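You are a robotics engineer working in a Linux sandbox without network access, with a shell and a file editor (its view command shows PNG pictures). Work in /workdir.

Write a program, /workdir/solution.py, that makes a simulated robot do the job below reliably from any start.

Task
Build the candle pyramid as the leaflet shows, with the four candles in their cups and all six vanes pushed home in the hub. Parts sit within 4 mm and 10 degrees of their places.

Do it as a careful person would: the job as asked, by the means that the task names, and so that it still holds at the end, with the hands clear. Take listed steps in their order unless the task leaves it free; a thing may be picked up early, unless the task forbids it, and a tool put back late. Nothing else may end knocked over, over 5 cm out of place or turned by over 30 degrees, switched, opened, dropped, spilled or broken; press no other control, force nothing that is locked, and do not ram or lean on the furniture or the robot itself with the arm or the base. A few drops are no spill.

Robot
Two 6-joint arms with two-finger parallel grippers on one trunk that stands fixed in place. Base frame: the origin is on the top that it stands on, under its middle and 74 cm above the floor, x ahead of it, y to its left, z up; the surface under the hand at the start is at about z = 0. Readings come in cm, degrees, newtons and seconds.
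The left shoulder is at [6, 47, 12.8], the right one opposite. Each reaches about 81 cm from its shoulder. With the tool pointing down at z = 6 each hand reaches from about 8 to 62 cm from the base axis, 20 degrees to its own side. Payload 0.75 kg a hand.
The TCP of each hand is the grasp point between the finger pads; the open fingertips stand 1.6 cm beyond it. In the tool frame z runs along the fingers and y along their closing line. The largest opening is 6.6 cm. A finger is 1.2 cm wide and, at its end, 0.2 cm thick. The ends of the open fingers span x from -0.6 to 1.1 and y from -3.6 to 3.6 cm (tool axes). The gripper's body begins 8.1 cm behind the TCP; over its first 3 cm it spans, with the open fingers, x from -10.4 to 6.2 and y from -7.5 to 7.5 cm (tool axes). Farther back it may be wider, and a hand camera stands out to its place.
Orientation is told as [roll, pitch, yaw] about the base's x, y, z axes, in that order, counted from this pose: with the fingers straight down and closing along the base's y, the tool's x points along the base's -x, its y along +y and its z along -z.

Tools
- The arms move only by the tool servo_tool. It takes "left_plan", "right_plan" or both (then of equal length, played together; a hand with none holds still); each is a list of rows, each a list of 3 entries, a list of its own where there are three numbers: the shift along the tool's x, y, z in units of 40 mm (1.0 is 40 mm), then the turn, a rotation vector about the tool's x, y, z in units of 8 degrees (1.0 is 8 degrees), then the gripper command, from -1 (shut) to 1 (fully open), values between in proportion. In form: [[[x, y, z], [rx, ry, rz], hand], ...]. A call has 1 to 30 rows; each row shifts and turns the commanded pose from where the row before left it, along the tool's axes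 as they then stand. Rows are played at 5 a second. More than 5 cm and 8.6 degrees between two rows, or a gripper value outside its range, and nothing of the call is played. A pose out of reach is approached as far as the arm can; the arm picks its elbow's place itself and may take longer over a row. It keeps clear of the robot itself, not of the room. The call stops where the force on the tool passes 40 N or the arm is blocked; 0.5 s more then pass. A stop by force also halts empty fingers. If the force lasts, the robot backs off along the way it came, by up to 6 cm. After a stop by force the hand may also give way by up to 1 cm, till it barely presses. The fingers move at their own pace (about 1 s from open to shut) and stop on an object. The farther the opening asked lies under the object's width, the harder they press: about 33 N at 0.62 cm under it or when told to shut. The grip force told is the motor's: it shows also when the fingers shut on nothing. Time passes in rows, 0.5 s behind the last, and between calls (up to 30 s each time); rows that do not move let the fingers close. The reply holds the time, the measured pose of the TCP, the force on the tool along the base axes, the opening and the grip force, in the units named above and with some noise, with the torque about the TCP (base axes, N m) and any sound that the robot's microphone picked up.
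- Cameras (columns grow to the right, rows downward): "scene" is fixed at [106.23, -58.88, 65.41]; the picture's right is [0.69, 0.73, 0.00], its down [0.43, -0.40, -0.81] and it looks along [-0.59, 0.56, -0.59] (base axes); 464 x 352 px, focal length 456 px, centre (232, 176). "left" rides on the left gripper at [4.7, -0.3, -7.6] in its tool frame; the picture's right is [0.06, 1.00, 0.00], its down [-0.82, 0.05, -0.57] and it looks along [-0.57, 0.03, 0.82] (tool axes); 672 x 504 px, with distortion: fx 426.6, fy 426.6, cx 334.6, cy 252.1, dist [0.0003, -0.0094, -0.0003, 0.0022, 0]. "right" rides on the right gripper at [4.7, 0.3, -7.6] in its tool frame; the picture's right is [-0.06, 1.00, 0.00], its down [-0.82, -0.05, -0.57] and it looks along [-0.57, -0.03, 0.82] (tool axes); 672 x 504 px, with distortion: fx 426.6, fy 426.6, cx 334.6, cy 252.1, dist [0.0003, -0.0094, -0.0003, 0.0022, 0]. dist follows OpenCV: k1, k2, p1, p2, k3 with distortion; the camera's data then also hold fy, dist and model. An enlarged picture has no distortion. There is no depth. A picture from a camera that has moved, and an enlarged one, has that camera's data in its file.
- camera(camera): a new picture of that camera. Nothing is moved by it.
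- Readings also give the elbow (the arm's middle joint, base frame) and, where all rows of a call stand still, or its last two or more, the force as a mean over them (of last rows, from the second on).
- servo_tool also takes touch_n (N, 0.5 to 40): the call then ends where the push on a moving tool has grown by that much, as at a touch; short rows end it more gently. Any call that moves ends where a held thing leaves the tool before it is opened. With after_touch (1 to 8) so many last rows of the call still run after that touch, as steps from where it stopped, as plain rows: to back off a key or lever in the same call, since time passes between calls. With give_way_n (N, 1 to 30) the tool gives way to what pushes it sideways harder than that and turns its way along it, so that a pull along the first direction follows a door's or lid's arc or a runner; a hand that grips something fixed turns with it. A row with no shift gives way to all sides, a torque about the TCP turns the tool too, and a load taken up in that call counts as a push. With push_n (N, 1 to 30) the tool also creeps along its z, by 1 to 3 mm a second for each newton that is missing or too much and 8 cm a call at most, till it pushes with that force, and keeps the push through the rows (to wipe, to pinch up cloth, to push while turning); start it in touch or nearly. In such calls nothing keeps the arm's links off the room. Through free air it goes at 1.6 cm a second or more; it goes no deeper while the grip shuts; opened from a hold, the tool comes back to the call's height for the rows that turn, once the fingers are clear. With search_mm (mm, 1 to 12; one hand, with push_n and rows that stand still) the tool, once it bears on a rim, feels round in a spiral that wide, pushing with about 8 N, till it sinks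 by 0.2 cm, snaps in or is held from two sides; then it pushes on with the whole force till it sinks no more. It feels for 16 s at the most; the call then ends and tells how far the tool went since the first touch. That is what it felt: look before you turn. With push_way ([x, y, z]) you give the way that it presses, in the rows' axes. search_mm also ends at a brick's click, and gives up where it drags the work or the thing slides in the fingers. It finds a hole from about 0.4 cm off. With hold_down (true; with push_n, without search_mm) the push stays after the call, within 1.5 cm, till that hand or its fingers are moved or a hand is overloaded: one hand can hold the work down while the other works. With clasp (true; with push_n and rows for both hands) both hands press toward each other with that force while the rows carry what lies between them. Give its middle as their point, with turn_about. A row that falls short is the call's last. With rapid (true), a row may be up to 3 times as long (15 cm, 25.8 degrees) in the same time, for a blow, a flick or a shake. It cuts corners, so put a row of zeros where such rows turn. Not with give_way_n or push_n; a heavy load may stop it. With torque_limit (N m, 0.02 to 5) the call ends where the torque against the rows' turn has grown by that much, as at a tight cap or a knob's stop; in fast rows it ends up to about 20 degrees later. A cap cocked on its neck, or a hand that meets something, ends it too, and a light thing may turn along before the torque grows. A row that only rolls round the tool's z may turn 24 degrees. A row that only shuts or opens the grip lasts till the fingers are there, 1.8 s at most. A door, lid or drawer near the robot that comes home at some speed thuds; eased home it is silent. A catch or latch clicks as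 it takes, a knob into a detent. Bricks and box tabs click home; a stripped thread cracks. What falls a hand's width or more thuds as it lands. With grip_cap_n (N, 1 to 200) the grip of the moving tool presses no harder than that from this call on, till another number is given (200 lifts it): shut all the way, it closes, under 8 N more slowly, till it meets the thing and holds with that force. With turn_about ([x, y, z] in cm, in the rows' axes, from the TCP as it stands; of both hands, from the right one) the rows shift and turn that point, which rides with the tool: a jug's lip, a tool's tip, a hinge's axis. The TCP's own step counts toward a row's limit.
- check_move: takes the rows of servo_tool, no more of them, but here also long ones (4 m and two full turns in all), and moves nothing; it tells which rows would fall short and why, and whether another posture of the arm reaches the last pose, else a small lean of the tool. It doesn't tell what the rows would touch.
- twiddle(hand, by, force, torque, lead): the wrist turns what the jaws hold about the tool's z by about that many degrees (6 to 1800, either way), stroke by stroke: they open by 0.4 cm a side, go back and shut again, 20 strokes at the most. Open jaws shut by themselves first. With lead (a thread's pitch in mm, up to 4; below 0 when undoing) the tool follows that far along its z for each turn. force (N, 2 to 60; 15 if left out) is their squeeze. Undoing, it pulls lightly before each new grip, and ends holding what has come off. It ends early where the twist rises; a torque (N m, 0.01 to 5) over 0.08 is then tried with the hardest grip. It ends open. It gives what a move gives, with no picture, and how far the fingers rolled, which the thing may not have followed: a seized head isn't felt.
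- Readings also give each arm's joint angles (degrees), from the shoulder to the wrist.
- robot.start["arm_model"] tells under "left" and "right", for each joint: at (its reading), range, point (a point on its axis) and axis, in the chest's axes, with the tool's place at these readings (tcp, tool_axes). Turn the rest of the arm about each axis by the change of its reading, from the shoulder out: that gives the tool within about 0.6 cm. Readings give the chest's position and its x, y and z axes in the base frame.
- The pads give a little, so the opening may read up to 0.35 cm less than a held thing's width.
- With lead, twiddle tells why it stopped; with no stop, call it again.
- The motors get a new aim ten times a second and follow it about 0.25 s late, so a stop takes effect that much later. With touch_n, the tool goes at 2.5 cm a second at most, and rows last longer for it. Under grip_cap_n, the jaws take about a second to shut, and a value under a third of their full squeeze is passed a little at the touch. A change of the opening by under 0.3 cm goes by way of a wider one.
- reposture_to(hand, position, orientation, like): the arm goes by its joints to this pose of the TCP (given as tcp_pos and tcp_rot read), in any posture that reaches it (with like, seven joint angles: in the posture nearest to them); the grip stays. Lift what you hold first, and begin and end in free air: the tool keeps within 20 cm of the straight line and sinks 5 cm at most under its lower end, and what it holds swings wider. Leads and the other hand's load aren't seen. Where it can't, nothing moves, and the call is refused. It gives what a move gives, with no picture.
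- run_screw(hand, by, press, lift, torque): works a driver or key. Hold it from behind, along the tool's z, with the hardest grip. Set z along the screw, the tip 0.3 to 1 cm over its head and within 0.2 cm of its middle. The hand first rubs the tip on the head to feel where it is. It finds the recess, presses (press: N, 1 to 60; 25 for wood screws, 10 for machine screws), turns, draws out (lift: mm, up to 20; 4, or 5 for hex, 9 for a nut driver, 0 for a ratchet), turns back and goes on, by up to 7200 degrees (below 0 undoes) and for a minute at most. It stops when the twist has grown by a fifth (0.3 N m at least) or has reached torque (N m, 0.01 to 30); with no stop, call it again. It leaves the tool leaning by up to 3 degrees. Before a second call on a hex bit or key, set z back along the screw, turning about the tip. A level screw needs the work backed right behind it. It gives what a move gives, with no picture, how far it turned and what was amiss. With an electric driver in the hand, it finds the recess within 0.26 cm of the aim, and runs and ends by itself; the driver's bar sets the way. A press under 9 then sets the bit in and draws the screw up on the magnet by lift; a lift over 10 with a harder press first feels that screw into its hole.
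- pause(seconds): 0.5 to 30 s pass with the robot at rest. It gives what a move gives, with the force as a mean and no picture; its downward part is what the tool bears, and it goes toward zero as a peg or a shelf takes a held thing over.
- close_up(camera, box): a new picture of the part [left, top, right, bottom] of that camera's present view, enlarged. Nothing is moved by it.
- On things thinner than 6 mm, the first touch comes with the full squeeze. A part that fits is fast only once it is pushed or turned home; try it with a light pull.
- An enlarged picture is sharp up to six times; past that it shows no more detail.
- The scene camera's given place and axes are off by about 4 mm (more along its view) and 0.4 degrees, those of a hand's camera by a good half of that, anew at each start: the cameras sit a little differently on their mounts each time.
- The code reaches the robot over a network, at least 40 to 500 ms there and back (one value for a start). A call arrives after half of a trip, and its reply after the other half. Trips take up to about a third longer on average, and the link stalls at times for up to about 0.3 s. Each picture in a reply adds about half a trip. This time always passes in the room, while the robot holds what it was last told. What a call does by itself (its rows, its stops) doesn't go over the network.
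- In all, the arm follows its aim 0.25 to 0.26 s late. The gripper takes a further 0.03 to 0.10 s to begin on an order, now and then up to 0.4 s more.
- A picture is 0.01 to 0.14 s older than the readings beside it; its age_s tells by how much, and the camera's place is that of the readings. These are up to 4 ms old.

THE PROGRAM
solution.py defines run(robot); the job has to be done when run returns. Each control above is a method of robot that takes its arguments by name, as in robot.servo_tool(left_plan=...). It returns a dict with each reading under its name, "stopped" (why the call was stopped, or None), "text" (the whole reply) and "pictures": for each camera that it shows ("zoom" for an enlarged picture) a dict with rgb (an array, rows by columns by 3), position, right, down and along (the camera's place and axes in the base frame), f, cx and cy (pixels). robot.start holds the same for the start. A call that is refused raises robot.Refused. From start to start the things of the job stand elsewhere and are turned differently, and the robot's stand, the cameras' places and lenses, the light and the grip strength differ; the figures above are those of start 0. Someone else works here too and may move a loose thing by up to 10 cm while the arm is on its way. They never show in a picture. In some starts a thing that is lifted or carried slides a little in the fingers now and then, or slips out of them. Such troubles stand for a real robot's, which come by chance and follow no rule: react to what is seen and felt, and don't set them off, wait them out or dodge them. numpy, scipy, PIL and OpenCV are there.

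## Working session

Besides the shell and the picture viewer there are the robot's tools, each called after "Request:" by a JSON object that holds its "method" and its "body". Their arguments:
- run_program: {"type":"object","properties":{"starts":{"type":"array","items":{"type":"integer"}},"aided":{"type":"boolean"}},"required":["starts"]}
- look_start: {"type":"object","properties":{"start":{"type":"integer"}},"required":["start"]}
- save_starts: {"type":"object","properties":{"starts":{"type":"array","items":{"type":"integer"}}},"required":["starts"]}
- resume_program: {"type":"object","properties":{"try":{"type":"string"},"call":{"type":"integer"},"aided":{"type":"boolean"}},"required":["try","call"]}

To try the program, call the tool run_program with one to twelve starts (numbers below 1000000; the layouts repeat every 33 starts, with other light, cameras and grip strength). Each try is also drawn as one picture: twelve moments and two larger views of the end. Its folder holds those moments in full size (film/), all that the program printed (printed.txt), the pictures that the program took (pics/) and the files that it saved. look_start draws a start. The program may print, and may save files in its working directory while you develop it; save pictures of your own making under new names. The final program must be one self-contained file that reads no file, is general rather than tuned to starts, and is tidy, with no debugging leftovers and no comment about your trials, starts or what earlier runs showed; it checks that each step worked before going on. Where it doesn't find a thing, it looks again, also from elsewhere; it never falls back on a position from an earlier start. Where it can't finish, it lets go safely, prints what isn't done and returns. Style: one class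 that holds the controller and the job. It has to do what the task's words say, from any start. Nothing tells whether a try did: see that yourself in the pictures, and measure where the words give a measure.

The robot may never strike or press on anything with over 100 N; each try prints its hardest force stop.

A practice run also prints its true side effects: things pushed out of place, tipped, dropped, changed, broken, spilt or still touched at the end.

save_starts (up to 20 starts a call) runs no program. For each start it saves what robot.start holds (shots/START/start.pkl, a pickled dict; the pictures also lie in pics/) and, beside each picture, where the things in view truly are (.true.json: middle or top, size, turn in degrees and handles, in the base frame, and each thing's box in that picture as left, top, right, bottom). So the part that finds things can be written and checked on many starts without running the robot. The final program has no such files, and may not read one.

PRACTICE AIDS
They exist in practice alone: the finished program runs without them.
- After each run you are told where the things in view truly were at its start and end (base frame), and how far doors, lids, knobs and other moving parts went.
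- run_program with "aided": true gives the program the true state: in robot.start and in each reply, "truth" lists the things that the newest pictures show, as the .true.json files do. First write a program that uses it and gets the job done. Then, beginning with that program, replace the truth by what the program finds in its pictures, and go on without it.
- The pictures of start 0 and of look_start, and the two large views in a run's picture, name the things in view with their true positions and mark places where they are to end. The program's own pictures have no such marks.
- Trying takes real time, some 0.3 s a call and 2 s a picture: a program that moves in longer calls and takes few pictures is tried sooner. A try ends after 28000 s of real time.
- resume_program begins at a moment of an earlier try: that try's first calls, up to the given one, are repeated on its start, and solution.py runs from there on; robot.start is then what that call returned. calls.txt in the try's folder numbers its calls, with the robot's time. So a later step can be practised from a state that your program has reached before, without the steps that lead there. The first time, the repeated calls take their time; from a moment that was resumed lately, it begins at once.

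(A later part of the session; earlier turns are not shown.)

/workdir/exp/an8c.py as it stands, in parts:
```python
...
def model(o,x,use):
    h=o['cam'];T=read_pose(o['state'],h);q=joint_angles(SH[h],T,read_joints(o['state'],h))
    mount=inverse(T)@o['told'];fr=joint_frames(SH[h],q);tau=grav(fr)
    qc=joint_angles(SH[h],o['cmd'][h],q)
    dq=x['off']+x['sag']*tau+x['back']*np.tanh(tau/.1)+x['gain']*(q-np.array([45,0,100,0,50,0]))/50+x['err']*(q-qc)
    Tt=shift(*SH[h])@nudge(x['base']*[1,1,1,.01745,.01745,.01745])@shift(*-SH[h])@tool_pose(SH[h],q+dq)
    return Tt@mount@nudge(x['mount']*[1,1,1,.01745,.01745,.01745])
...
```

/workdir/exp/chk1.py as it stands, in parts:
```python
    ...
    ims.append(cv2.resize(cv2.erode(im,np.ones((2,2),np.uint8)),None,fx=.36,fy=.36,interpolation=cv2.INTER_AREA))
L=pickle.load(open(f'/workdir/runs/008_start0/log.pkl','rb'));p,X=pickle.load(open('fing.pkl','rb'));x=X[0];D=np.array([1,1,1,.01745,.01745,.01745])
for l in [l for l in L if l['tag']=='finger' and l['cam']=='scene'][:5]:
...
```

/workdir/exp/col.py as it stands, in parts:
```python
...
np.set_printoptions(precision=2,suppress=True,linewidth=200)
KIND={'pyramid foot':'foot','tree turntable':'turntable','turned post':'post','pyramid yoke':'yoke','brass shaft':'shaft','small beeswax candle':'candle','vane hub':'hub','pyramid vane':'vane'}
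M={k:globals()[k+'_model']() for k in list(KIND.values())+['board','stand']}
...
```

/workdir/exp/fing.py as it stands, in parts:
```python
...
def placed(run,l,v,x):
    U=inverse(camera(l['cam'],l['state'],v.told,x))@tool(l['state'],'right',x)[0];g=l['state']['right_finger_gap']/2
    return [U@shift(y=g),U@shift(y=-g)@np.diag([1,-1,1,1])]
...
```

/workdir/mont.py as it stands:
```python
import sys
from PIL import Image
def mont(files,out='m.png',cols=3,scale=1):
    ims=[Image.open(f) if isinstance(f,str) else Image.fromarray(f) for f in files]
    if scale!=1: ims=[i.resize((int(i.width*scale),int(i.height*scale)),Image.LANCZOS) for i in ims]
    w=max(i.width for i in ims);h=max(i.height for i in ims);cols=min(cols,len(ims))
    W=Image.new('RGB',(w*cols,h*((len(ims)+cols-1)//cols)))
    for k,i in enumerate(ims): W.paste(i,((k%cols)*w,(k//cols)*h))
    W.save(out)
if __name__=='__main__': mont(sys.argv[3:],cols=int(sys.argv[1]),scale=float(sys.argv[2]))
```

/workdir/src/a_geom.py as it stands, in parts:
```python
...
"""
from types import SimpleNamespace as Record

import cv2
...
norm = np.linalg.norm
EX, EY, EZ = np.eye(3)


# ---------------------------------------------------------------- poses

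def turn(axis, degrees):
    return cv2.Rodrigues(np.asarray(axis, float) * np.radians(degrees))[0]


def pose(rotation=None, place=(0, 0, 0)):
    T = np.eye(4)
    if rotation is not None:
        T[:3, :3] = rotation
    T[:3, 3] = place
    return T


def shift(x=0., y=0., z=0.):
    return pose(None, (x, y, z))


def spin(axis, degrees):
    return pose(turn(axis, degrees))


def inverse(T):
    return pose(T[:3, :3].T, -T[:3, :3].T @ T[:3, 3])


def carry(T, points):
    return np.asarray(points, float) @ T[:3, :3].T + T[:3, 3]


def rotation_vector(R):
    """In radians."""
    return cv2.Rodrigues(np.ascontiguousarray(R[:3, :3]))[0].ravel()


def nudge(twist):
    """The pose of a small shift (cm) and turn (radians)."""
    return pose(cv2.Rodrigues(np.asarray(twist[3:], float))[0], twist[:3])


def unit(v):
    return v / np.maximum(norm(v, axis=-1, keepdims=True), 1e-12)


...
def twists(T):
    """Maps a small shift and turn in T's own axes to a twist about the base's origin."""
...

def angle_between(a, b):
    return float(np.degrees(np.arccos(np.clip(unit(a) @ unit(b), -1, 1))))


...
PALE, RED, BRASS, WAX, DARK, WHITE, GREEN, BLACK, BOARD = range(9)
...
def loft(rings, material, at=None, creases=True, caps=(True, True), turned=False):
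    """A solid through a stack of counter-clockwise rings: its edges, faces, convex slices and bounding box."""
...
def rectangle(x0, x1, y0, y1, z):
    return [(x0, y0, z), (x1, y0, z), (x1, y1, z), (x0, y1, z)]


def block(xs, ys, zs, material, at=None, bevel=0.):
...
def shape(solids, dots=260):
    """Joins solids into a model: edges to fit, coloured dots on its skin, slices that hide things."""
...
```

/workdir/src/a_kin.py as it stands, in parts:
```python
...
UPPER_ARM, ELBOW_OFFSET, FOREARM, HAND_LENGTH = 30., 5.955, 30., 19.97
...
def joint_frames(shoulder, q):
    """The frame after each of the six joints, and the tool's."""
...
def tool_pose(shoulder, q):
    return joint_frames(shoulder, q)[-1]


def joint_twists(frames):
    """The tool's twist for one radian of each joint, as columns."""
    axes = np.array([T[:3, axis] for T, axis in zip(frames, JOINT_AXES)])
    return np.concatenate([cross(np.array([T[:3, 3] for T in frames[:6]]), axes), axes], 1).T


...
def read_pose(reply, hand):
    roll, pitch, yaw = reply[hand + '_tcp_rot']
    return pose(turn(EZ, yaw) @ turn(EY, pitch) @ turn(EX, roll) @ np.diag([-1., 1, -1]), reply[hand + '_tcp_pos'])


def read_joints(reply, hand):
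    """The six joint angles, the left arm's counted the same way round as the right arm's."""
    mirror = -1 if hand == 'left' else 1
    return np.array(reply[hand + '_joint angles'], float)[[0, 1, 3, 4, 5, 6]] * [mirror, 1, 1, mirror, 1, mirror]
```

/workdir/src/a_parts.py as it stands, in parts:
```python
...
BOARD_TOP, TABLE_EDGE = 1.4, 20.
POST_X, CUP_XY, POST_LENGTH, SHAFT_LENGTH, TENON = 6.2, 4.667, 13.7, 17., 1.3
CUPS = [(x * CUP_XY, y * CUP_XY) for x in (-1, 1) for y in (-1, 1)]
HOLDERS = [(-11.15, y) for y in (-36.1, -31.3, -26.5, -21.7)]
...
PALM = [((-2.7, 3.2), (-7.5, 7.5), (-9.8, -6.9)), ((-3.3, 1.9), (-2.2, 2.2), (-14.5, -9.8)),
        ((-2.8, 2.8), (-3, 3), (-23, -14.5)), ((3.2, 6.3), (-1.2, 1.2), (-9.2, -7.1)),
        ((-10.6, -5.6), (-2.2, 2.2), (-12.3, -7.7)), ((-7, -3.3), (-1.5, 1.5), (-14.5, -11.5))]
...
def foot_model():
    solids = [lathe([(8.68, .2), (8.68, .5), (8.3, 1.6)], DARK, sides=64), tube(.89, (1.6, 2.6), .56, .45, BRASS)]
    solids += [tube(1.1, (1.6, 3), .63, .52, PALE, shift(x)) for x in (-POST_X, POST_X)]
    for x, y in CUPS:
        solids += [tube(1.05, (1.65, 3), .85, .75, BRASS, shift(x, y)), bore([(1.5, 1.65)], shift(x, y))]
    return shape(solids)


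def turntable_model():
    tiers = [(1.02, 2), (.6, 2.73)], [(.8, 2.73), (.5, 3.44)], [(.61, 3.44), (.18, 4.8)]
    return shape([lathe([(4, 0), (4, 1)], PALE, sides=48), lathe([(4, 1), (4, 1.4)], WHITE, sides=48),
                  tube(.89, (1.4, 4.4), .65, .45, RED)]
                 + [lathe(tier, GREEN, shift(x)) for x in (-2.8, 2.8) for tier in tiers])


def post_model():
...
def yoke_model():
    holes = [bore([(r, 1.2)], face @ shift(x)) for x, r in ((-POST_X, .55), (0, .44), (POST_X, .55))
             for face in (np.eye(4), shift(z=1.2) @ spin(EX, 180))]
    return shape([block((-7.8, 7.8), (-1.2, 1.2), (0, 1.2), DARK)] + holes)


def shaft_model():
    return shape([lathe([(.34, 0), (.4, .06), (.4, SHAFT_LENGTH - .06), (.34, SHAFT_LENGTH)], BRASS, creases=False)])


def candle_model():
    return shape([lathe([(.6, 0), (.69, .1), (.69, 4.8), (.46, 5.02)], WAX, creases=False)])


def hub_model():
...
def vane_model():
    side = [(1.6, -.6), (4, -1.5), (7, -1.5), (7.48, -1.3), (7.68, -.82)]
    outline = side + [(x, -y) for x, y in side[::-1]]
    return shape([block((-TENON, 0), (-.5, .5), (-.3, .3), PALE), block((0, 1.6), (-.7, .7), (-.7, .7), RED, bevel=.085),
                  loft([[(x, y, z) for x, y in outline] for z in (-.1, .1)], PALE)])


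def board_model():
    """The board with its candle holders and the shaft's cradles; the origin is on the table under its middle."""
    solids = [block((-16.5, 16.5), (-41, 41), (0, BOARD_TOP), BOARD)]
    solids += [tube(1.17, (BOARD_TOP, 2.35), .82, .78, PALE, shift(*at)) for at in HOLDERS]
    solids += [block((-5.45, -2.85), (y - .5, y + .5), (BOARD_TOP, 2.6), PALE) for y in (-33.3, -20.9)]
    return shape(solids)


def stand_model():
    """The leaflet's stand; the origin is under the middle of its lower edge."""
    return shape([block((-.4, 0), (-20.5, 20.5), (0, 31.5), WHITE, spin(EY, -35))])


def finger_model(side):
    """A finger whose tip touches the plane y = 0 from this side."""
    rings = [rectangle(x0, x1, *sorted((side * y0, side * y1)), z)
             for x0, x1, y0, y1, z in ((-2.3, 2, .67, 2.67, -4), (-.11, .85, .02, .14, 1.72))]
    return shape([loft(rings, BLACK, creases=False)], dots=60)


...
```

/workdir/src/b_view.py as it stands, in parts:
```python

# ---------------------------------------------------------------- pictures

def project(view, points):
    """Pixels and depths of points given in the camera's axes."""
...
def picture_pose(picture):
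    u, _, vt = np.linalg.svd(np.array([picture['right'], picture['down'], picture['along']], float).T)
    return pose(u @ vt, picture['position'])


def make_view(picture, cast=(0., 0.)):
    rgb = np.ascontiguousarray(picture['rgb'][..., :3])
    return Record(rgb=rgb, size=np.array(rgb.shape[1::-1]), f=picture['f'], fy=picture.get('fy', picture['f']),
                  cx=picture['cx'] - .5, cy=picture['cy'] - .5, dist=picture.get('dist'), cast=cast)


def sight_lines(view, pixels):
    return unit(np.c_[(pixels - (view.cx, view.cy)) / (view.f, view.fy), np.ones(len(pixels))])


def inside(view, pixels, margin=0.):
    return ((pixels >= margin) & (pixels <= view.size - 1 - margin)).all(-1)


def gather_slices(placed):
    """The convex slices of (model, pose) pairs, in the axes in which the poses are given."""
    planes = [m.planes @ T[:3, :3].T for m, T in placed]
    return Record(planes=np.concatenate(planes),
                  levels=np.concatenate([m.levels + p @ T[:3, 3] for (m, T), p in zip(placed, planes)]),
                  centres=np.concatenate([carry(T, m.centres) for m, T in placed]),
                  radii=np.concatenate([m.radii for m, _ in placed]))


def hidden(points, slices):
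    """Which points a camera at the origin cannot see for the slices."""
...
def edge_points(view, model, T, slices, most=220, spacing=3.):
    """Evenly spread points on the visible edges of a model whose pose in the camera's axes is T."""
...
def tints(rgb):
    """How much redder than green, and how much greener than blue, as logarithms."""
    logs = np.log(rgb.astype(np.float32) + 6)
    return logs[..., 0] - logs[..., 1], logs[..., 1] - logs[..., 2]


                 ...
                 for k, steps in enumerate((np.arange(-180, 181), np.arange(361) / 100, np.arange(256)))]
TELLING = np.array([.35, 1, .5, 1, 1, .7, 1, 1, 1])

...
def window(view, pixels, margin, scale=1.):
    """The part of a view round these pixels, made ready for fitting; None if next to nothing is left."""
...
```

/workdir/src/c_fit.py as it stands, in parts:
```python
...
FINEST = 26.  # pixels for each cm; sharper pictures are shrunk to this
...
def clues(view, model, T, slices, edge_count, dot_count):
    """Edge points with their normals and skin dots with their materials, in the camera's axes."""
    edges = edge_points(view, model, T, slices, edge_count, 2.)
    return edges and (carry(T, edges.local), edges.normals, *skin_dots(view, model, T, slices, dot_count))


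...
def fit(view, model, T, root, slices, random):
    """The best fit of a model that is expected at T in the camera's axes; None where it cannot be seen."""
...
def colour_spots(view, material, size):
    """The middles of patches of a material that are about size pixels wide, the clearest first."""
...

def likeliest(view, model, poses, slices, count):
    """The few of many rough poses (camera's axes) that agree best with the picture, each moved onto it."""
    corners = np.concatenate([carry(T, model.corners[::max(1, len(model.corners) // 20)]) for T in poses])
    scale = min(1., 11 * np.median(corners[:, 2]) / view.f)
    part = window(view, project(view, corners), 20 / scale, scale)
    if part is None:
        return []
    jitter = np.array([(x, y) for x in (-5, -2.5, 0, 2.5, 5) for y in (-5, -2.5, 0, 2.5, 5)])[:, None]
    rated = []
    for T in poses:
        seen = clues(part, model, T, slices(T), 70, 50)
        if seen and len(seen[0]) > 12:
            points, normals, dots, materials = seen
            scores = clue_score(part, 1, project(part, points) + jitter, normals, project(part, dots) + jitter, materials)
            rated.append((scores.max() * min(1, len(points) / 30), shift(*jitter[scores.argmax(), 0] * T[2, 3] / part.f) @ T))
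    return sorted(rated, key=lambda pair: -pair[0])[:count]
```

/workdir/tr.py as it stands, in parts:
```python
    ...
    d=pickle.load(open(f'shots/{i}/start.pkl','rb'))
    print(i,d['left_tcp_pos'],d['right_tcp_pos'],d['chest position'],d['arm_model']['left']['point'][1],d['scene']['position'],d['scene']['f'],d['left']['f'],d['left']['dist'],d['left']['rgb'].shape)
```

```bash
cd /workdir; python3 - <<'E'
import re
s=open('src/a_parts.py').read()
i=s.index('def finger_model(side):')
s=s[:i]+'''def finger_solids(gap):
    sections = (-2.3, 2, .67, 2.67, -4), (-.11, .85, .02, .14, 1.72)
    return [loft([rectangle(x0, x1, *sorted((side * (y0 + gap / 2), side * (y1 + gap / 2))), z)
                  for x0, x1, y0, y1, z in sections], BLACK, creases=False, caps=(False, True)) for side in (-1, 1)]


@lru_cache(8)
def fingers_model(gap):
    return shape(finger_solids(gap), dots=100)


@lru_cache(32)
def gripper_model(gap):
    """Fingers, knuckles and palm, with the cameras on both sides of it."""
    knuckles = [((-2.8, 2.8), sorted((side * (.75 + gap / 2), side * (2.7 + gap / 2))), (-6.9, -4)) for side in (-1, 1)]
    return shape(finger_solids(gap) + [block(*box, BLACK) for box in knuckles + PALM], dots=1)


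UPPER_ARM_MODEL = shape([block((-3, 3), (-4.5, 4.5), (-4, UPPER_ARM + 3), BLACK)], dots=1)
FOREARM_MODEL = shape([block((-3.2, 3.2), (-3.2, 3.2), (-FOREARM - 3, 2), BLACK)], dots=1)


def kind(name, count, model, material, mark, mark_size, rests, period):
    """A kind of part: how to spot it (a mark of some material), how it usually lies, and what turn about the
    vertical brings it onto itself then."""
    return Record(name=name, count=count, model=model, material=material, mark=np.array(mark, float),
                  mark_size=mark_size, rests=rests, period=period)


UPRIGHT, LYING, ON_EDGE = np.eye(3), turn(EY, 90), turn(EX, 90)
FOOT = kind('foot', 1, foot_model(), DARK, (0, 0, 1.6), 13, [UPRIGHT], 180)
TURNTABLE = kind('turntable', 1, turntable_model(), RED, (0, 0, 3.2), 1.9, [UPRIGHT], 180)
POST = kind('post', 2, post_model(), RED, (0, 0, 2.2), 1.8, [LYING], 360)
YOKE = kind('yoke', 1, yoke_model(), DARK, (0, 0, .6), 2.4, [UPRIGHT, ON_EDGE], 180)
SHAFT = kind('shaft', 1, shaft_model(), BRASS, (0, 0, SHAFT_LENGTH / 2), 1.2, [LYING], 180)
CANDLE = kind('candle', 4, candle_model(), WAX, (0, 0, 2.9), 2.2, [UPRIGHT], 1)
HUB = kind('hub', 1, hub_model(), RED, (0, 0, 5), 1.5, [UPRIGHT], 60)
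VANE = kind('vane', 6, vane_model(), RED, (.8, 0, 0), 1.6, [UPRIGHT], 360)
KINDS = FOOT, TURNTABLE, POST, YOKE, SHAFT, CANDLE, HUB, VANE

# Where the board holds parts ready, in its axes.
STORES = {'post': [shift(x, -24.75, BOARD_TOP + .8) @ spin(EX, 90) for x in (1.85, 6.85)],
          'shaft': [shift(-4.15, -18.6, 2.6) @ spin(EX, 90)],
          'candle': [shift(x, y, BOARD_TOP) for x, y in HOLDERS]}
'''
open('src/a_parts.py','w').write(s)
s=open('src/a_geom.py').read()
s=s.replace("from types import SimpleNamespace as Record\n","from functools import lru_cache\nfrom types import SimpleNamespace\n")
s=s.replace("EX, EY, EZ = np.eye(3)\n",'''EX, EY, EZ = np.eye(3)


class Record(SimpleNamespace):
    """Named values, told apart by identity."""
    __eq__, __ne__, __hash__ = object.__eq__, object.__ne__, object.__hash__
''')
s=s.replace('''def angle_between(a, b):''','''def spread(shifts, turns):
    """The covariance of shifts and turns with these standard deviations."""
    return np.diag(np.r_[np.broadcast_to(shifts, 3), np.radians(np.broadcast_to(turns, 3))] ** 2)


def angle_between(a, b):''')
open('src/a_geom.py','w').write(s)
E
cat > src/d_state.py <<'E'


# ---------------------------------------------------------------- the controller and the job

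PLAY = spread(.04, .15)  # what the model of an arm leaves unexplained
FIT_NOISE = spread(.012, .12)  # what a fit to a picture cannot be better than


class Trouble(Exception):
    """A step did not work."""


class PyramidBuilder:
    """Keeps track of every body with a Kalman filter, plans and makes the moves, and does the job's steps.

    The bodies form a tree. Each has a pose in its parent's axes and six errors in the filter: shift and turn in
    its own axes, or, for an arm, the offsets of its joint readings."""

    def __init__(self, robot):
        self.robot, self.random = robot, np.random.default_rng(0)
        self.bodies, self.doubt = [], np.zeros((0, 0))
        self.scene = self.add_camera('scene', None, np.eye(4), spread((.3, .3, .6), .4))
        self.left, self.right = self.arms = [self.add_arm(name, side) for name, side in (('left', 1), ('right', -1))]
        self.board = self.add_body('board', None, shift(54), spread((3, 5, .03), (.03, .03, 1.5)), board_model())
        self.stand = self.add_body('stand', None, shift(30.5), spread((2, 4, .1), (.2, 1, 4)), stand_model())
        self.parts = []
        for sort in KINDS:
            for _ in range(sort.count):
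                self.parts.append(self.add_body(sort.name, self.board, np.eye(4), PLAY, sort.model, sort))
        self.read(robot.start)

    # ------------------------------------------------------------ where everything is

    def add_body(self, name, parent, local, doubt, model=None, sort=None):
        size = len(self.doubt)
        body = Record(name=name, parent=parent, local=local, model=model, kind=sort, known=sort is None, arm=None,
                      columns=slice(size, size + 6))
        self.bodies.append(body)
        self.doubt = np.pad(self.doubt, (0, 6))
        self.doubt[size:, size:] = doubt
        return body

    def add_camera(self, name, parent, carrier, doubt):
        picture = self.robot.start['pictures'][name]
        camera = self.add_body(name, parent, inverse(carrier) @ picture_pose(picture), doubt)
        camera.lens = make_view(picture)
        return camera

    def add_arm(self, name, side):
        start = self.robot.start
        arm = Record(name=name, side=side, offsets=np.zeros(6), q=read_joints(start, name), opening=1.,
                     shoulder=np.add(start['chest position'], start['arm_model'][name]['point'][1]))
        arm.base = self.add_body('base', None, np.eye(4), spread(.3, .4))
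        arm.flange = self.add_body('flange', arm.base, np.eye(4), np.diag(np.radians([1.5, 1, 1, 3, 3, 4]) ** 2))
        arm.flange.arm = arm
        arm.hand = self.add_body('hand', arm.flange, np.eye(4), PLAY)
        arm.camera = self.add_camera(name, arm.hand, read_pose(start, name), spread((.15, .15, .5), .25))
        return arm

    def place(self, body):
        """A body's pose in the base frame."""
        return np.eye(4) if body is None else self.place(body.parent) @ body.local

    def relative(self, body, other):
        """A body's pose in another's axes."""
        return inverse(self.place(other)) @ self.place(body)

    def rates(self, body):
        """How a body moves in the base frame with each of the filter's errors."""
        rates = np.zeros((6, len(self.doubt)))
        while body is not None:
            arm = body.arm
            own = joint_twists(joint_frames(arm.shoulder, arm.q + arm.offsets)) if arm else twists(body.local)
            rates[:, body.columns] = twists(self.place(body.parent)) @ own
            body = body.parent
        return rates

    def relative_rates(self, body, other):
        return twists(inverse(self.place(body))) @ (self.rates(body) - self.rates(other))

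    def put(self, body, parent, local, doubt):
        """Forgets what was known of a body, and takes it to be here."""
        body.parent, body.local, body.known = parent, local, True
        self.doubt[body.columns] = self.doubt[:, body.columns] = 0
        self.doubt[body.columns, body.columns] = doubt

    def attach(self, body, parent):
        """From now on a body moves with this parent."""
        change = np.eye(len(self.doubt))
        change[body.columns] = self.relative_rates(body, parent)
        self.doubt = change @ self.doubt @ change.T
        body.local, body.parent = self.relative(body, parent), parent

    def loosen(self, body, doubt):
        self.doubt[body.columns, body.columns] += doubt

    def correct(self, gain, step, certainty):
        """Takes in a measurement that is told in units of its own prior spread."""
        self.doubt -= gain @ (np.eye(len(step)) - np.linalg.inv(np.eye(len(step)) + certainty)) @ gain.T
        self.doubt = (self.doubt + self.doubt.T) / 2
        errors = gain @ step
        for body in self.bodies:
            if body.arm:
                body.arm.offsets += np.degrees(errors[body.columns])
                body.local = tool_pose(body.arm.shoulder, body.arm.q + body.arm.offsets)
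            else:
                body.local = body.local @ nudge(errors[body.columns])

    def assume(self, body, other, weights, misses, noise):
        """Takes in that some weighted sums of a body's shift and turn against another are these misses."""
        rates = weights @ self.relative_rates(body, other)
        root = np.linalg.cholesky(rates @ self.doubt @ rates.T + 1e-10 * np.eye(len(misses)))
        scaled = root / np.reshape(noise, (-1, 1))
        certainty = scaled.T @ scaled
        step = np.linalg.solve(certainty + np.eye(len(misses)), scaled.T @ (np.asarray(misses) / noise))
        self.correct(np.linalg.solve(root, rates @ self.doubt).T, step, certainty)

    def read(self, reply):
        """Takes in a reply's readings. The tool's pose is told more finely than the joints, so both are used."""
        self.reply = reply
        for arm in self.arms:
            q = read_joints(reply, arm.name)
            frames = joint_frames(arm.shoulder, q)
            miss = inverse(frames[-1]) @ read_pose(reply, arm.name)
            weights = np.r_[np.full(3, 100.), np.full(3, 1300.)]
            rates = weights[:, None] * (twists(inverse(frames[-1])) @ joint_twists(frames))
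            misses = weights * np.r_[miss[:3, 3], rotation_vector(miss)]
            q += np.degrees(np.linalg.solve(rates.T @ rates + 1700. ** 2 * np.eye(6), rates.T @ misses))
            kept, columns = np.exp(-norm(q - arm.q) / 25), arm.hand.columns
            self.doubt[columns] *= kept
            self.doubt[:, columns] *= kept
            self.loosen(arm.hand, PLAY * (1 - kept ** 2))
            arm.hand.local = nudge(kept * np.r_[arm.hand.local[:3, 3], rotation_vector(arm.hand.local)])
            arm.q, arm.gap = q, max(round(float(reply[arm.name + '_finger_gap']), 2), 0.)
            arm.flange.local = tool_pose(arm.shoulder, q + arm.offsets)
            arm.hand.model = fingers_model(arm.gap)
        return reply

    def arm_solids(self, arm):
        frames = joint_frames(arm.shoulder, arm.q + arm.offsets)
        return [(UPPER_ARM_MODEL, arm.base.local @ frames[1]),
                (FOREARM_MODEL, arm.base.local @ frames[3]),
                (gripper_model(round(arm.gap, 1)), self.place(arm.hand))]

    def solids(self, without=()):
        """The models and poses of all that is known, but for some bodies or arms."""
        things = [body for body in [self.board, self.stand] + self.parts if body.known and body not in without]
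        return ([(body.model, self.place(body)) for body in things]
                + [solid for arm in self.arms if arm not in without for solid in self.arm_solids(arm)])
E
cat > src/e_look.py <<'E'

    # ------------------------------------------------------------ looking

    def picture(self, camera, points=None):
        """A new view, enlarged round some points where that shows them better."""
        lens, zoom = camera.lens, 1
        if points is not None:
            points = carry(inverse(self.place(camera)), points)
            pixels = project(lens, points)
            low, high = np.clip((pixels.min(0), pixels.max(0)), 0, lens.size)
            zoom = min(6., (lens.size / (high - low + 1)).min(), FINEST * np.median(points[:, 2]) / lens.f)
        if zoom > 1.3:
            half = lens.size / zoom / 2
            middle = np.clip((low + high) / 2, half, lens.size - half)
            reply = self.robot.close_up(camera=camera.name, box=np.r_[middle - half, middle + half].tolist())
        else:
            reply = self.robot.camera(camera=camera.name)
        view = make_view(self.read(reply)['pictures']['zoom' if zoom > 1.3 else camera.name])
        self.find_cast(view, camera)
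        return view

    def find_cast(self, view, camera):
        """Tells a picture's colour cast from the board."""
        eye = inverse(self.place(camera))
        grid = np.stack(np.meshgrid(np.arange(-15, 16, 1.5), np.arange(-39, 40, 1.5), BOARD_TOP + .05), -1).reshape(-1, 3)
        points = carry(eye @ self.place(self.board), grid)
        points = points[inside(view, project(view, points)) & (points[:, 2] > 3)]
        points = points[::len(points) // 200 + 1]
        if len(points) > 30:
            points = points[~hidden(points, gather_slices([(model, eye @ T) for model, T in self.solids()]))]
        if len(points) > 30:
            columns, rows = project(view, points).astype(int).T
            camera.lens.cast = np.median(tints(cv2.blur(view.rgb, (3, 3))[rows, columns]), 1) - BOARD_TINTS
        view.cast = camera.lens.cast

    def panorama(self):
        """The scene camera's view, put together from enlarged pictures where it shows the work place."""
        wide, zoom = self.picture(self.scene), 3
        view = enlarged(wide, zoom)
        grid = np.stack(np.meshgrid(np.arange(-24, 23, 2), np.arange(-46, 47, 2), (0, 6)), -1).reshape(-1, 3)
        pixels = project(wide, carry(self.relative(self.board, self.scene), grid))
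        tile = wide.size / (zoom + 1)
        for corner in tile * [(i, j) for i in range(zoom + 1) for j in range(zoom + 1)]:
            if ((pixels > corner) & (pixels < corner + tile)).all(1).sum() > 8:
                reply = self.robot.close_up(camera='scene', box=np.r_[corner, corner + tile].tolist())
                paste(view, make_view(reply['pictures']['zoom']))
        return view

    def hiders(self, camera, body):
        """A function that gives the slices that may hide a body, for each pose of it in the camera's axes."""
        eye = inverse(self.place(camera))
        own = [arm for arm in self.arms if body is arm.hand]
        others = [(model, eye @ T) for model, T in self.solids([body] + own)]
        spheres = np.array([carry(T, model.middle) for model, T in others]), np.array([m.radius for m, _ in others])

        def slices(T):
            middle = carry(T, body.model.middle)
            along = np.clip(spheres[0] @ unit(middle), 0, norm(middle))
            near = norm(spheres[0] - along[:, None] * unit(middle), axis=1) < spheres[1] + body.model.radius
            return gather_slices([(body.model, T)] + [solid for solid, close in zip(others, near) if close])
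        return slices

    def try_fit(self, view, camera, body):
        """Fits a body to a view, within what the filter leaves open; the result can be given to take_fit."""
        rates = self.relative_rates(body, camera)
        root = np.linalg.cholesky(rates @ self.doubt @ rates.T + FIT_NOISE)
        result = fit(view, body.model, self.relative(body, camera), root, self.hiders(camera, body), self.random)
        if result:
            result.gain = np.linalg.solve(root, rates @ self.doubt).T
        return result

    def take_fit(self, result):
        self.correct(result.gain, result.z, result.certainty)

    def track(self, view, camera, body, least=.6):
        """Follows a body in a view. True: seen; False: not there; None: this view cannot tell."""
        result = self.try_fit(view, camera, body)
        if result is None or result.length < 2.5:
            return None
        if result.score < least:
            return False if result.share > .3 else None
        self.take_fit(result)
        return True

    def look(self, camera, bodies, points=None):
        """Takes a picture of some bodies, or of these points of them, and follows them in it."""
        if points is None:
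            points = np.concatenate([carry(self.place(body), body.model.corners) for body in bodies])
        view = self.picture(camera, np.concatenate([points + way for way in (*np.eye(3), *-np.eye(3))]))
        return [self.track(view, camera, body) for body in bodies]

    def resting_poses(self, sort, ray, eye, rotations):
        """A kind's poses in the board's axes, in these rotations, with its mark on a line of sight."""
        poses = []
        for R in rotations:
            mark = R @ sort.mark
            height = mark[2] - (sort.model.corners @ R[2]).min()
            for level in (BOARD_TOP, 0):
                T = pose(R, eye + ray * (level + height - eye[2]) / ray[2] - mark)
                x, y, _ = carry(T, sort.model.middle)
                if (abs(x) < 17.5 and abs(y) < 42) if level else (-30 < x < TABLE_EDGE + 3 and abs(y) < 56
                                                                  and (abs(x) > 15.5 or abs(y) > 40)):
                    poses.append(T)
        return poses

    def overlaps(self, body):
        """Whether a body is taken to be where another one is."""
        dots = carry(self.place(body), body.model.dots[::4])
        return any((distances(boxes([(other.model, self.place(other))]), dots) < -.1).mean() > .12
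                   for other in self.parts if other.known and other is not body)

    def candidates(self, view, camera, sort, tumbled, region):
        """Rough poses (board's axes) at which a view may show a part of this kind that is not known yet."""
        board = self.relative(self.board, camera)
        corners = carry(board, region)
        sharpness = view.f / np.median(np.maximum(corners[:, 2], 10))
        part = window(view, project(view, corners), 0, min(1, 7 / sharpness))
        if part is None:
            return []
        spots = colour_spots(part, sort.material, sort.mark_size * sharpness * part.f / view.f)
        eye, rays = inverse(board)[:3, 3], sight_lines(part, spots) @ board[:3, :3]
        spots = eye + rays * ((BOARD_TOP + 1.5 - eye[2]) / np.minimum(rays[:, 2], -.05))[:, None]
        wanted = ((spots[:, :2] > region.min(0)[:2]) & (spots[:, :2] < region.max(0)[:2])).all(1)
        known = [(body.model, self.relative(body, camera)) for body in self.parts + [self.stand] if body.known]
        wanted &= ~hidden(carry(board, spots + 2.5 * rays), gather_slices(known))
        if tumbled:
            rotations = [turn(EZ, a) @ turn(EY, np.degrees(np.arccos(b))) @ turn(EZ, c)
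                         for a, b, c in self.random.uniform((0, -1, 0), (360, 1, 360), (700, 3))]
        else:
            step = np.clip(110 / sort.model.radius, 12, 20)
            rotations = [turn(EZ, a) @ R for R in sort.rests for a in np.arange(0, sort.period, step)]
        found = []
        for ray in rays[wanted][:5 if tumbled else 24]:
            poses = [board @ T for T in self.resting_poses(sort, ray, eye, rotations)]
            found += likeliest(view, sort.model, poses, 4 if tumbled else 2) if poses else []
        return [inverse(board) @ T for _, T in sorted(found, key=lambda pair: -pair[0])]

    def try_place(self, view, camera, body, T, free):
        """Fits a part from a rough pose in the board's axes, flat on what it lies on or free to tilt."""
        doubt = spread((.7, .7, .6), (13, 13, 11)) if free else spread((.6, .6, .03), (.3, .3, 7))
        axes = twists(inverse(T) @ shift(*carry(T, body.model.middle)))
        self.put(body, self.board, T, axes @ doubt @ axes.T)
        result = self.try_fit(view, camera, body)
        body.known = False
        return result if result and result.share > .25 else None

    def settle(self, view, camera, body, guesses, free):
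        """Takes a missing part to be at the best of some guesses if the view bears that out, and drops the guess."""
        rated = [(self.try_place(view, camera, body, T, free), k) for k, T in enumerate(guesses)]
        return sorted([(result.score, guesses[k], free) for result, k in rated if result], key=lambda item: -item[0])

    def search(self, view, camera, sort, region, tumbled=False):
        """Looks for the missing parts of a kind in a region that is given in the board's axes."""
        missing = [body for body in self.parts if body.kind is sort and not body.known]
        if not missing:
            return
        guesses = self.candidates(view, camera, sort, tumbled, region)[:2 * len(missing) + 6]
        for score, T, free in self.settle(view, camera, missing[0], guesses, tumbled):
            if missing and score > .6 and self.adopt(view, camera, missing[0], T, free):
                missing.pop(0)

    def adopt(self, view, camera, body, T, free):
        result = self.try_place(view, camera, body, T, free)
        if not free:
            tilted = self.try_place(view, camera, body, T, True)
            free = tilted and (not result or tilted.score > result.score + .08)
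            result = self.try_place(view, camera, body, T, free)
        if result and result.score > .7:
            body.local, before = self.relative(camera, self.board) @ result.pose, body.local
            if not self.overlaps(body):
                body.local, body.known = before, True
                self.take_fit(result)
        LOG(body.name, 'adopt', body.known, free, result and (round(result.score, 2), round(result.outline, 2), round(result.colour, 2)))
        return body.known

    def survey(self):
        """Finds the board, the leaflet's stand and the parts in the scene camera's pictures."""
        view = self.panorama()
        for body in (self.board, self.stand):
            small = window(view, np.array([(0, 0), view.size]), 0, .5)
            result = self.try_fit(small, self.scene, body)
            LOG(body.name, result.score, result.outline, result.colour)
            self.take_fit(result)
        self.find_cast(view, self.scene)
        for body in self.parts:
            for T in STORES.get(body.name, []):
                body.local = T
                if not body.known and not self.overlaps(body):
                    self.adopt(view, self.scene, body, T, False)
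        for tumbled in (False, True):
            for sort in KINDS:
                self.search(view, self.scene, sort, WORK_PLACE, tumbled)
E
python3 - <<'E'
s=open('/workdir/src/b_view.py').read()
s=s.replace('''    planes = [m.planes @ T[:3, :3].T for m, T in placed]
    return Record(planes=np.concatenate(planes),
                  levels=np.concatenate([m.levels + p @ T[:3, 3] for (m, T), p in zip(placed, planes)]),
                  centres=np.concatenate([carry(T, m.centres) for m, T in placed]),
                  radii=np.concatenate([m.radii for m, _ in placed]))
''','''    planes = [m.planes @ T[:3, :3].T for m, T in placed]
    levels = np.concatenate([m.levels + p @ T[:3, 3] for (m, T), p in zip(placed, planes)])
    keep = (levels < 0).any(1)
    return Record(planes=np.concatenate(planes)[keep], levels=levels[keep],
                  centres=np.concatenate([carry(T, m.centres) for m, T in placed])[keep],
                  radii=np.concatenate([m.radii for m, _ in placed])[keep])
''').replace('''"""The convex slices of (model, pose) pairs, in the axes in which the poses are given."""''','''"""The convex slices of (model, pose) pairs in a camera's axes, but for those that the camera is in."""''')
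s=s.replace("TELLING = np.array","BOARD_TINTS = np.array([.25, .5])\nTELLING = np.array")
s+='''

def enlarged(view, zoom):
    return Record(rgb=cv2.resize(view.rgb, None, fx=zoom, fy=zoom), size=view.size * zoom, f=view.f * zoom,
                  fy=view.fy * zoom, cx=(view.cx + .5) * zoom - .5, cy=(view.cy + .5) * zoom - .5, dist=None,
                  cast=view.cast)


def paste(view, tile):
    """Copies a sharper view of the same camera into a view, at that view's exposure."""
    k = view.f / tile.f
    move = np.array([[k, 0, view.cx - k * tile.cx], [0, k, view.cy - k * tile.cy]])
    rgb = cv2.warpAffine(tile.rgb, move, tuple(view.size), borderMode=cv2.BORDER_REPLICATE)
    (left, top), (right, bottom) = np.maximum(np.round([move @ (-.5, -.5, 1), move @ (*(tile.size - .5), 1)] + np.array(.5)), 0).astype(int)
    old, new = view.rgb[top:bottom, left:right], rgb[top:bottom, left:right]
    old[:] = np.clip(new * (old.mean((0, 1)) / new.mean((0, 1))), 0, 255)
'''
open('/workdir/src/b_view.py','w').write(s)
s=open('/workdir/src/c_fit.py').read()
s=s.replace("def likeliest(view, model, poses, slices, count):","def likeliest(view, model, poses, count):").replace("clues(part, model, T, slices(T), 70, 50)","clues(part, model, T, gather_slices([(model, T)]), 70, 50)")
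open('/workdir/src/c_fit.py','w').write(s)
s=open('/workdir/src/a_geom.py').read()
s+='''

def boxes(placed):
    """The rounded boxes that bound (model, pose) pairs."""
    return Record(frames=np.concatenate([m.box_frames @ inverse(T) for m, T in placed]),
                  sizes=np.concatenate([m.box_sizes for m, _ in placed]))


def distances(bounds, points):
    """How far each point is from the nearest box; below zero inside one."""
    local = np.abs(points @ bounds.frames[:, :3, :3].transpose(0, 2, 1) + bounds.frames[:, None, :3, 3])
    x, y, z = (local - bounds.sizes[:, None, :3]).transpose(2, 0, 1)
    flat = np.hypot(np.maximum(x, 0), np.maximum(y, 0)) + np.minimum(np.maximum(x, y), 0) - bounds.sizes[:, 3:]
    return (np.hypot(np.maximum(flat, 0), np.maximum(z, 0)) + np.minimum(np.maximum(flat, z), 0)).min(0)
'''
open('/workdir/src/a_geom.py','w').write(s)
s=open('/workdir/src/a_parts.py').read()
s=s.replace("POST_X, CUP_XY,","WORK_PLACE = np.array([(x, y, z) for x in (-26, 23) for y in (-50, 50) for z in (0, 8)])\nPOST_X, CUP_XY,",1)
open('/workdir/src/a_parts.py','w').write(s)
E
cat > exp/lib.py <<'E'
import glob,sys,pickle,time,os
os.environ['OPENBLAS_NUM_THREADS']='1'
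sys.path.insert(0,'/workdir')
def LOG(*a): print(*a)
exec(compile(''.join(open(f).read() for f in sorted(glob.glob('/workdir/src/[a-y]_*.py'))),'/workdir/exp/_all.py','exec'))
open('/workdir/exp/_all.py','w').write(''.join(open(f).read() for f in sorted(glob.glob('/workdir/src/[a-y]_*.py'))))
np.set_printoptions(precision=2,suppress=True,linewidth=200)
from mont import mont
def draw(view,placed,scale=1,slices=None,color=(0,255,255)):
    im=cv2.resize(view.rgb,None,fx=scale,fy=scale,interpolation=cv2.INTER_CUBIC)
    sl=slices or gather_slices(placed)
    for m,T in placed:
        e=edge_points(view,m,T,sl,1500,4/scale)
        if e is None: continue
        for u,o in zip(project(view,carry(T,e.local)),e.outline):
            u=(u+.5)*scale-.5;im[min(int(round(u[1])),im.shape[0]-1),min(int(round(u[0])),im.shape[1]-1)]=color if o else (255,0,255)
    return im
NAME={'pyramid foot':'foot','tree turntable':'turntable','turned post':'post','pyramid yoke':'yoke','brass shaft':'shaft','small beeswax candle':'candle','vane hub':'hub','pyramid vane':'vane'}
E
cat > exp/off1.py <<'E'
from lib import *
class Fake:
    def __init__(s,r):
        s.L=pickle.load(open(f'/workdir/runs/009_start{r}/log.pkl','rb'))
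        st=pickle.load(open(f'/workdir/shots/0/start.pkl','rb'))
        s.state=dict(s.L[0]['state']);s.start=dict(s.state);s.start['arm_model']=st['arm_model']
        pk={l['cam']:l for l in s.L[::-1] if l['tag']=='park'}
        s.start['pictures']={'scene':s.L[0]['pic'],'left':pk['left']['pic'],'right':pk['right']['pic']}
    def camera(s,camera): return dict(s.state,pictures={camera:s.start['pictures'][camera]})
    def close_up(s,camera,box):
        t=f'tile{round(box[0]/116)}{round(box[1]/88)}'
        for l in s.L:
            if l['tag']==t: return dict(s.state,pictures={'zoom':l['pic']})
        p=dict(s.L[0]['pic']);b=[int(x) for x in box];p['rgb']=cv2.resize(p['rgb'][b[1]:b[3],b[0]:b[2]],None,fx=4,fy=4);p['f']*=4;p['cx']=(p['cx']-b[0])*4;p['cy']=(p['cy']-b[1])*4
        return dict(s.state,pictures={'zoom':p})
def report(b,truth):
    out=[]
    for p in b.parts:
        if not p.known: out.append(p.name+' MISSING');continue
        c=carry(b.place(p),p.model.middle+(EZ*.4 if p.name=='candle' else 0));ts=[t for t in truth if NAME.get(t['name'])==p.name]
        t=min(ts,key=lambda t:norm(c-t['centre']));out.append(f"{p.name[:2]}{norm(c-t['centre']):.1f}"+(f"/t{angle_between(b.place(p)[:3,2],EZ):.0f}:{t['tilt']}" if p.name in('hub','yoke','turntable') else ''))
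    return ' '.join(out)
if __name__=='__main__':
  import lib
  if len(sys.argv)>2: lib.LOG=lambda *a:None
  for r in sys.argv[1:]:
    f=Fake(r);b=PyramidBuilder(f);t=time.time();V=[];pan=b.panorama
    b.panorama=lambda:(V.append(pan()),V[-1])[1]
    b.survey();print(r,f'{time.time()-t:.1f}s',report(b,f.L[0]['truth']))
    eye=inverse(b.place(b.scene));cv2.imwrite(f'/tmp/s{r}.png',draw(V[0],[(m,eye@T) for m,T in b.solids()])[...,::-1])
E
cd exp; python3 off1.py 100
```

```text
Traceback (most recent call last):
  File "/workdir/exp/off1.py", line 29, in <module>
    b.survey();print(r,f'{time.time()-t:.1f}s',report(b,f.L[0]['truth']))
    ~~~~~~~~^^
  File "/workdir/exp/_all.py", line 1124, in survey
    result = self.try_fit(small, self.scene, body)
  File "/workdir/exp/_all.py", line 1010, in try_fit
    result = fit(view, body.model, self.relative(body, camera), root, self.hiders(camera, body), self.random)
  File "/workdir/exp/_all.py", line 762, in fit
    starts = sweep(part, model, T, root, slices(T), random)
  File "/workdir/exp/_all.py", line 689, in sweep
    families = distinct(guesses[np.argsort(-score(guesses, level))[:200]], spread, 2.5 * 2 ** level, 10)
                                            ~~~~~^^^^^^^^^^^^^^^^
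  File "/workdir/exp/_all.py", line 677, in score
    return (clue_score(view, level, at[:, :len(pixels)], normals, at[:, len(pixels):], materials)
            ~~~~~~~~~~^^^^^^^^^^^^^^^^^^^^^^^^^^^^^^^^^^^^^^^^^^^^^^^^^^^^^^^^^^^^^^^^^^^^^^^^^^^
  File "/workdir/exp/_all.py", line 643, in clue_score
    a, b = look_up(view, level, edge_pixels, (0, 1))
           ~~~~~~~^^^^^^^^^^^^^^^^^^^^^^^^^^^^^^^^^^
  File "/workdir/exp/_all.py", line 620, in look_up
    table = clue_maps(view, level)
  File "/workdir/exp/_all.py", line 611, in clue_maps
    clue_maps(view, level - 1)
    ~~~~~~~~~^^^^^^^^^^^^^^^^^
  File "/workdir/exp/_all.py", line 611, in clue_maps
    clue_maps(view, level - 1)
    ~~~~~~~~~^^^^^^^^^^^^^^^^^
  File "/workdir/exp/_all.py", line 613, in clue_maps
    sharp = cv2.resize(finer, (finer.shape[1] // 2, finer.shape[0] // 2), interpolation=cv2.INTER_AREA)
cv2.error: OpenCV(4.12.0) /io/opencv/modules/imgproc/src/resize.cpp:4045: error: (-215:Assertion failed) func != 0 && cn <= 4 in function 'resize'
```

```bash
cd /workdir; python3 - <<'E'
import re
s=open('src/c_fit.py').read()
s=s.replace("""            sharp = cv2.resize(finer, (finer.shape[1] // 2, finer.shape[0] // 2), interpolation=cv2.INTER_AREA)
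""","""            sharp = finer[:-1:2] + finer[1::2]
            sharp = (sharp[:, :-1:2] + sharp[:, 1::2]) / 4
""")
s=re.sub(r'\bspread\b','sway',s)
open('src/c_fit.py','w').write(s)
E
cd exp; python3 off1.py 100
```

```text
board 0.5053662386842197 0.34463088030047995 0.8038747613968794
stand 0.8994136222961526 0.9779475688572086 0.753564864397049
post adopt True False (0.91, 0.98, 0.78)
post adopt True None (0.92, 0.99, 0.79)
shaft adopt True False (0.84, 0.85, 0.81)
candle adopt True True (0.89, 0.89, 0.91)
candle adopt True False (0.83, 1.0, 0.52)
candle adopt True True (0.94, 0.99, 0.83)
candle adopt True True (0.95, 1.0, 0.85)
foot adopt True False (0.88, 0.91, 0.83)
turntable adopt True False (0.89, 0.94, 0.8)
yoke adopt True False (0.97, 0.99, 0.94)
hub adopt True False (0.86, 0.93, 0.73)
vane adopt True False (0.97, 0.98, 0.97)
vane adopt True False (0.97, 0.98, 0.96)
vane adopt True False (0.94, 0.97, 0.9)
vane adopt True False (0.96, 0.98, 0.93)
vane adopt True False (0.92, 0.97, 0.83)
vane adopt False False (0.97, 0.97, 0.96)
vane adopt False False (0.96, 0.98, 0.91)
vane adopt True False (0.95, 0.99, 0.89)
100 6.6s fo0.7 tu0.9/t0:0 po4.3 po4.2 yo1.1/t90:90 sh3.1 ca2.2 ca2.3 ca2.1 ca2.1 hu0.9/t0:0 va0.8 va0.8 va0.7 va0.9 va0.6 va0.6
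```

View /tmp/s100.png

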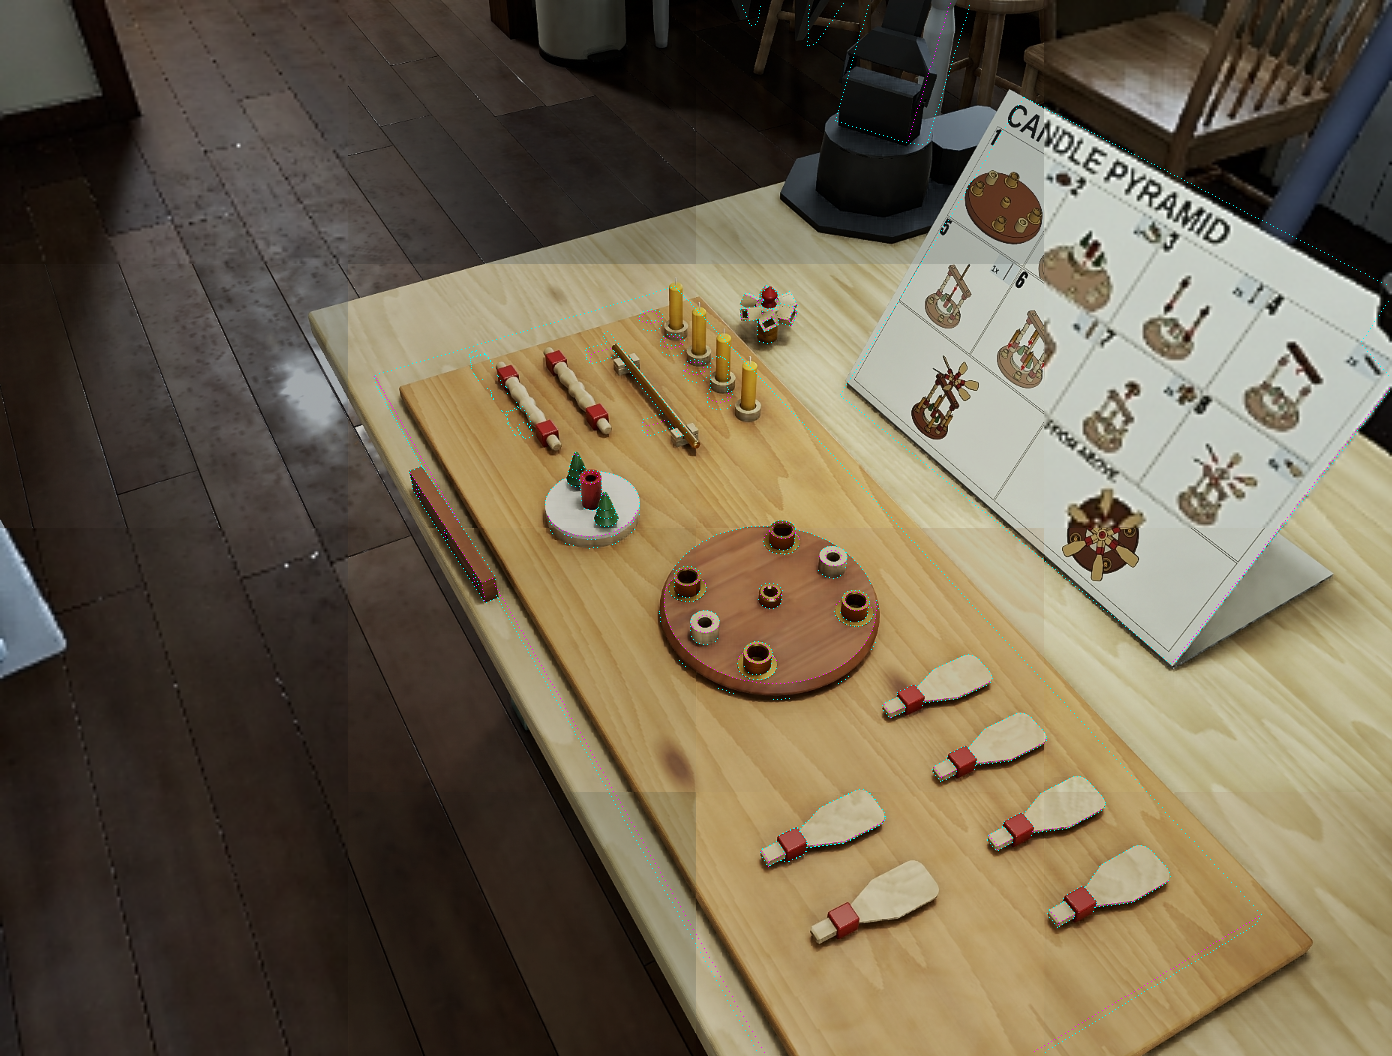

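```bash
cd /workdir; python3 - <<'E'
s=open('src/a_geom.py').read()
s=s.replace('''def boxes(placed):''','''def joined(placed):
    """One model to fit, made of (model, pose) pairs."""
    def both(points, normals):
        return [np.concatenate([carry(T, points(m)) for m, T in placed]),
                np.concatenate([normals(m) @ T[:3, :3].T for m, T in placed])]
    model = gather_slices(placed, everything=True)
    model.edges = np.concatenate(both(lambda m: m.edges[:, :2], lambda m: m.edges[:, 2:]), 1)
    model.dots, model.dot_normals = both(lambda m: m.dots, lambda m: m.dot_normals)
    for name in ('sharp', 'edge_material', 'dot_material'):
        setattr(model, name, np.concatenate([getattr(m, name) for m, _ in placed]))
    model.corners = np.concatenate([carry(T, m.corners) for m, T in placed])
    model.middle = model.corners.mean(0)
    model.radius = norm(model.corners - model.middle, axis=1).max()
    return model


def boxes(placed):''')
open('src/a_geom.py','w').write(s)
s=open('src/b_view.py').read()
s=s.replace("def gather_slices(placed):","def gather_slices(placed, everything=False):").replace("keep = (levels < 0).any(1)","keep = (levels < 0).any(1) | everything")
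s=s.replace("    old[:] = np.clip(new * (old.mean((0, 1)) / new.mean((0, 1))), 0, 255)","""    light = [cv2.blur(part.astype(np.float32) + 10, (61, 61)) for part in (old, new)]
    old[:] = np.clip(new * light[0] / light[1], 0, 255)""")
open('src/b_view.py','w').write(s)
s=open('src/e_look.py').read()
s=s.replace('''        for body in (self.board, self.stand):
            small = window(view, np.array([(0, 0), view.size]), 0, .5)
            result = self.try_fit(small, self.scene, body)
''','''        small = window(view, np.array([(0, 0), view.size]), 0, .5)
        stores = joined([(sort.model, T) for sort in KINDS for T in STORES.get(sort.name, [])])
        for body, model in ((self.board, stores), (self.board, self.board.model), (self.stand, self.stand.model)):
            kept, body.model = body.model, model
            result = self.try_fit(view if model is stores else small, self.scene, body)
            body.model = kept
''').replace("            self.take_fit(result)\n        self.find_cast","            self.take_fit(result)\n            self.loosen(body, spread((.3, .3, 0), (0, 0, .3)))\n        self.find_cast")
open('src/e_look.py','w').write(s)
E
cd exp; python3 off1.py 100 | head -3;python3 off1.py 100 101 104 107 113 123 125 129 | grep -v "adopt True"
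```

```text
board 0.8470882771243236 0.9098374014461562 0.7305541890980629
board 0.925836437336975 0.8874058691238341 0.9972074925899506
stand 0.7697986626880202 0.7771951964446747 0.7560622428542333
100 6.6s fo0.8 tu0.9/t0:0 po0.9 po0.9 yo1.2/t90:90 sh0.8 ca0.9 ca0.9 ca0.9 ca0.9 hu0.9/t0:0 va0.8 va0.9 va0.8 va0.8 va5.5 va0.6
101 15.4s foot MISSING tu0.3/t0:0 po0.6 po0.5 yo0.3/t0:0 sh0.9 ca0.7 ca0.6 ca0.7 ca0.6 hu1.0/t61:60 va0.3 va0.4 va6.4 va0.6 va0.6 va6.5
104 8.1s fo0.6 tu0.4/t0:0 po0.4 po0.4 yoke MISSING sh0.7 ca0.5 ca0.5 ca0.5 ca0.5 hu0.5/t0:0 va0.6 va0.6 va0.6 va0.6 va6.0 va5.9
107 11.4s fo0.9 tu0.6/t0:0 po0.7 po0.7 yo0.9/t0:0 sh0.6 ca0.6 ca0.6 ca0.6 ca0.6 hu1.0/t81:81 va0.7 va0.7 va0.9 va0.8 va5.5 va0.7
113 16.2s foot MISSING tu0.5/t0:0 po0.7 po0.7 yo0.7/t0:0 sh0.7 ca0.8 ca0.8 ca0.9 ca0.9 hub MISSING va0.7 va0.7 va5.6 va0.7 va0.6 va0.6
123 8.0s fo0.8 tu0.8/t0:0 po0.9 po0.8 yo2.9/t90:0 sh0.6 ca0.8 ca0.8 ca0.9 ca0.9 hu0.7/t0:0 va0.9 va6.2 va0.9 va0.9 va0.9 va0.9
125 7.6s fo0.4 tu1.6/t18:18 po0.8 po0.8 yo2.3/t90:0 sh0.6 ca0.8 ca0.7 ca0.8 ca0.7 hu0.7/t0:0 va0.5 va0.5 va5.8 va0.5 va5.9 va0.4
129 6.9s fo0.2 tu0.2/t0:0 po0.3 po0.3 yo2.0/t90:29 sh0.8 ca0.2 ca0.2 ca0.2 ca0.2 hu0.3/t0:0 va0.2 va0.2 va6.1 va0.1 va0.2 va0.2
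```

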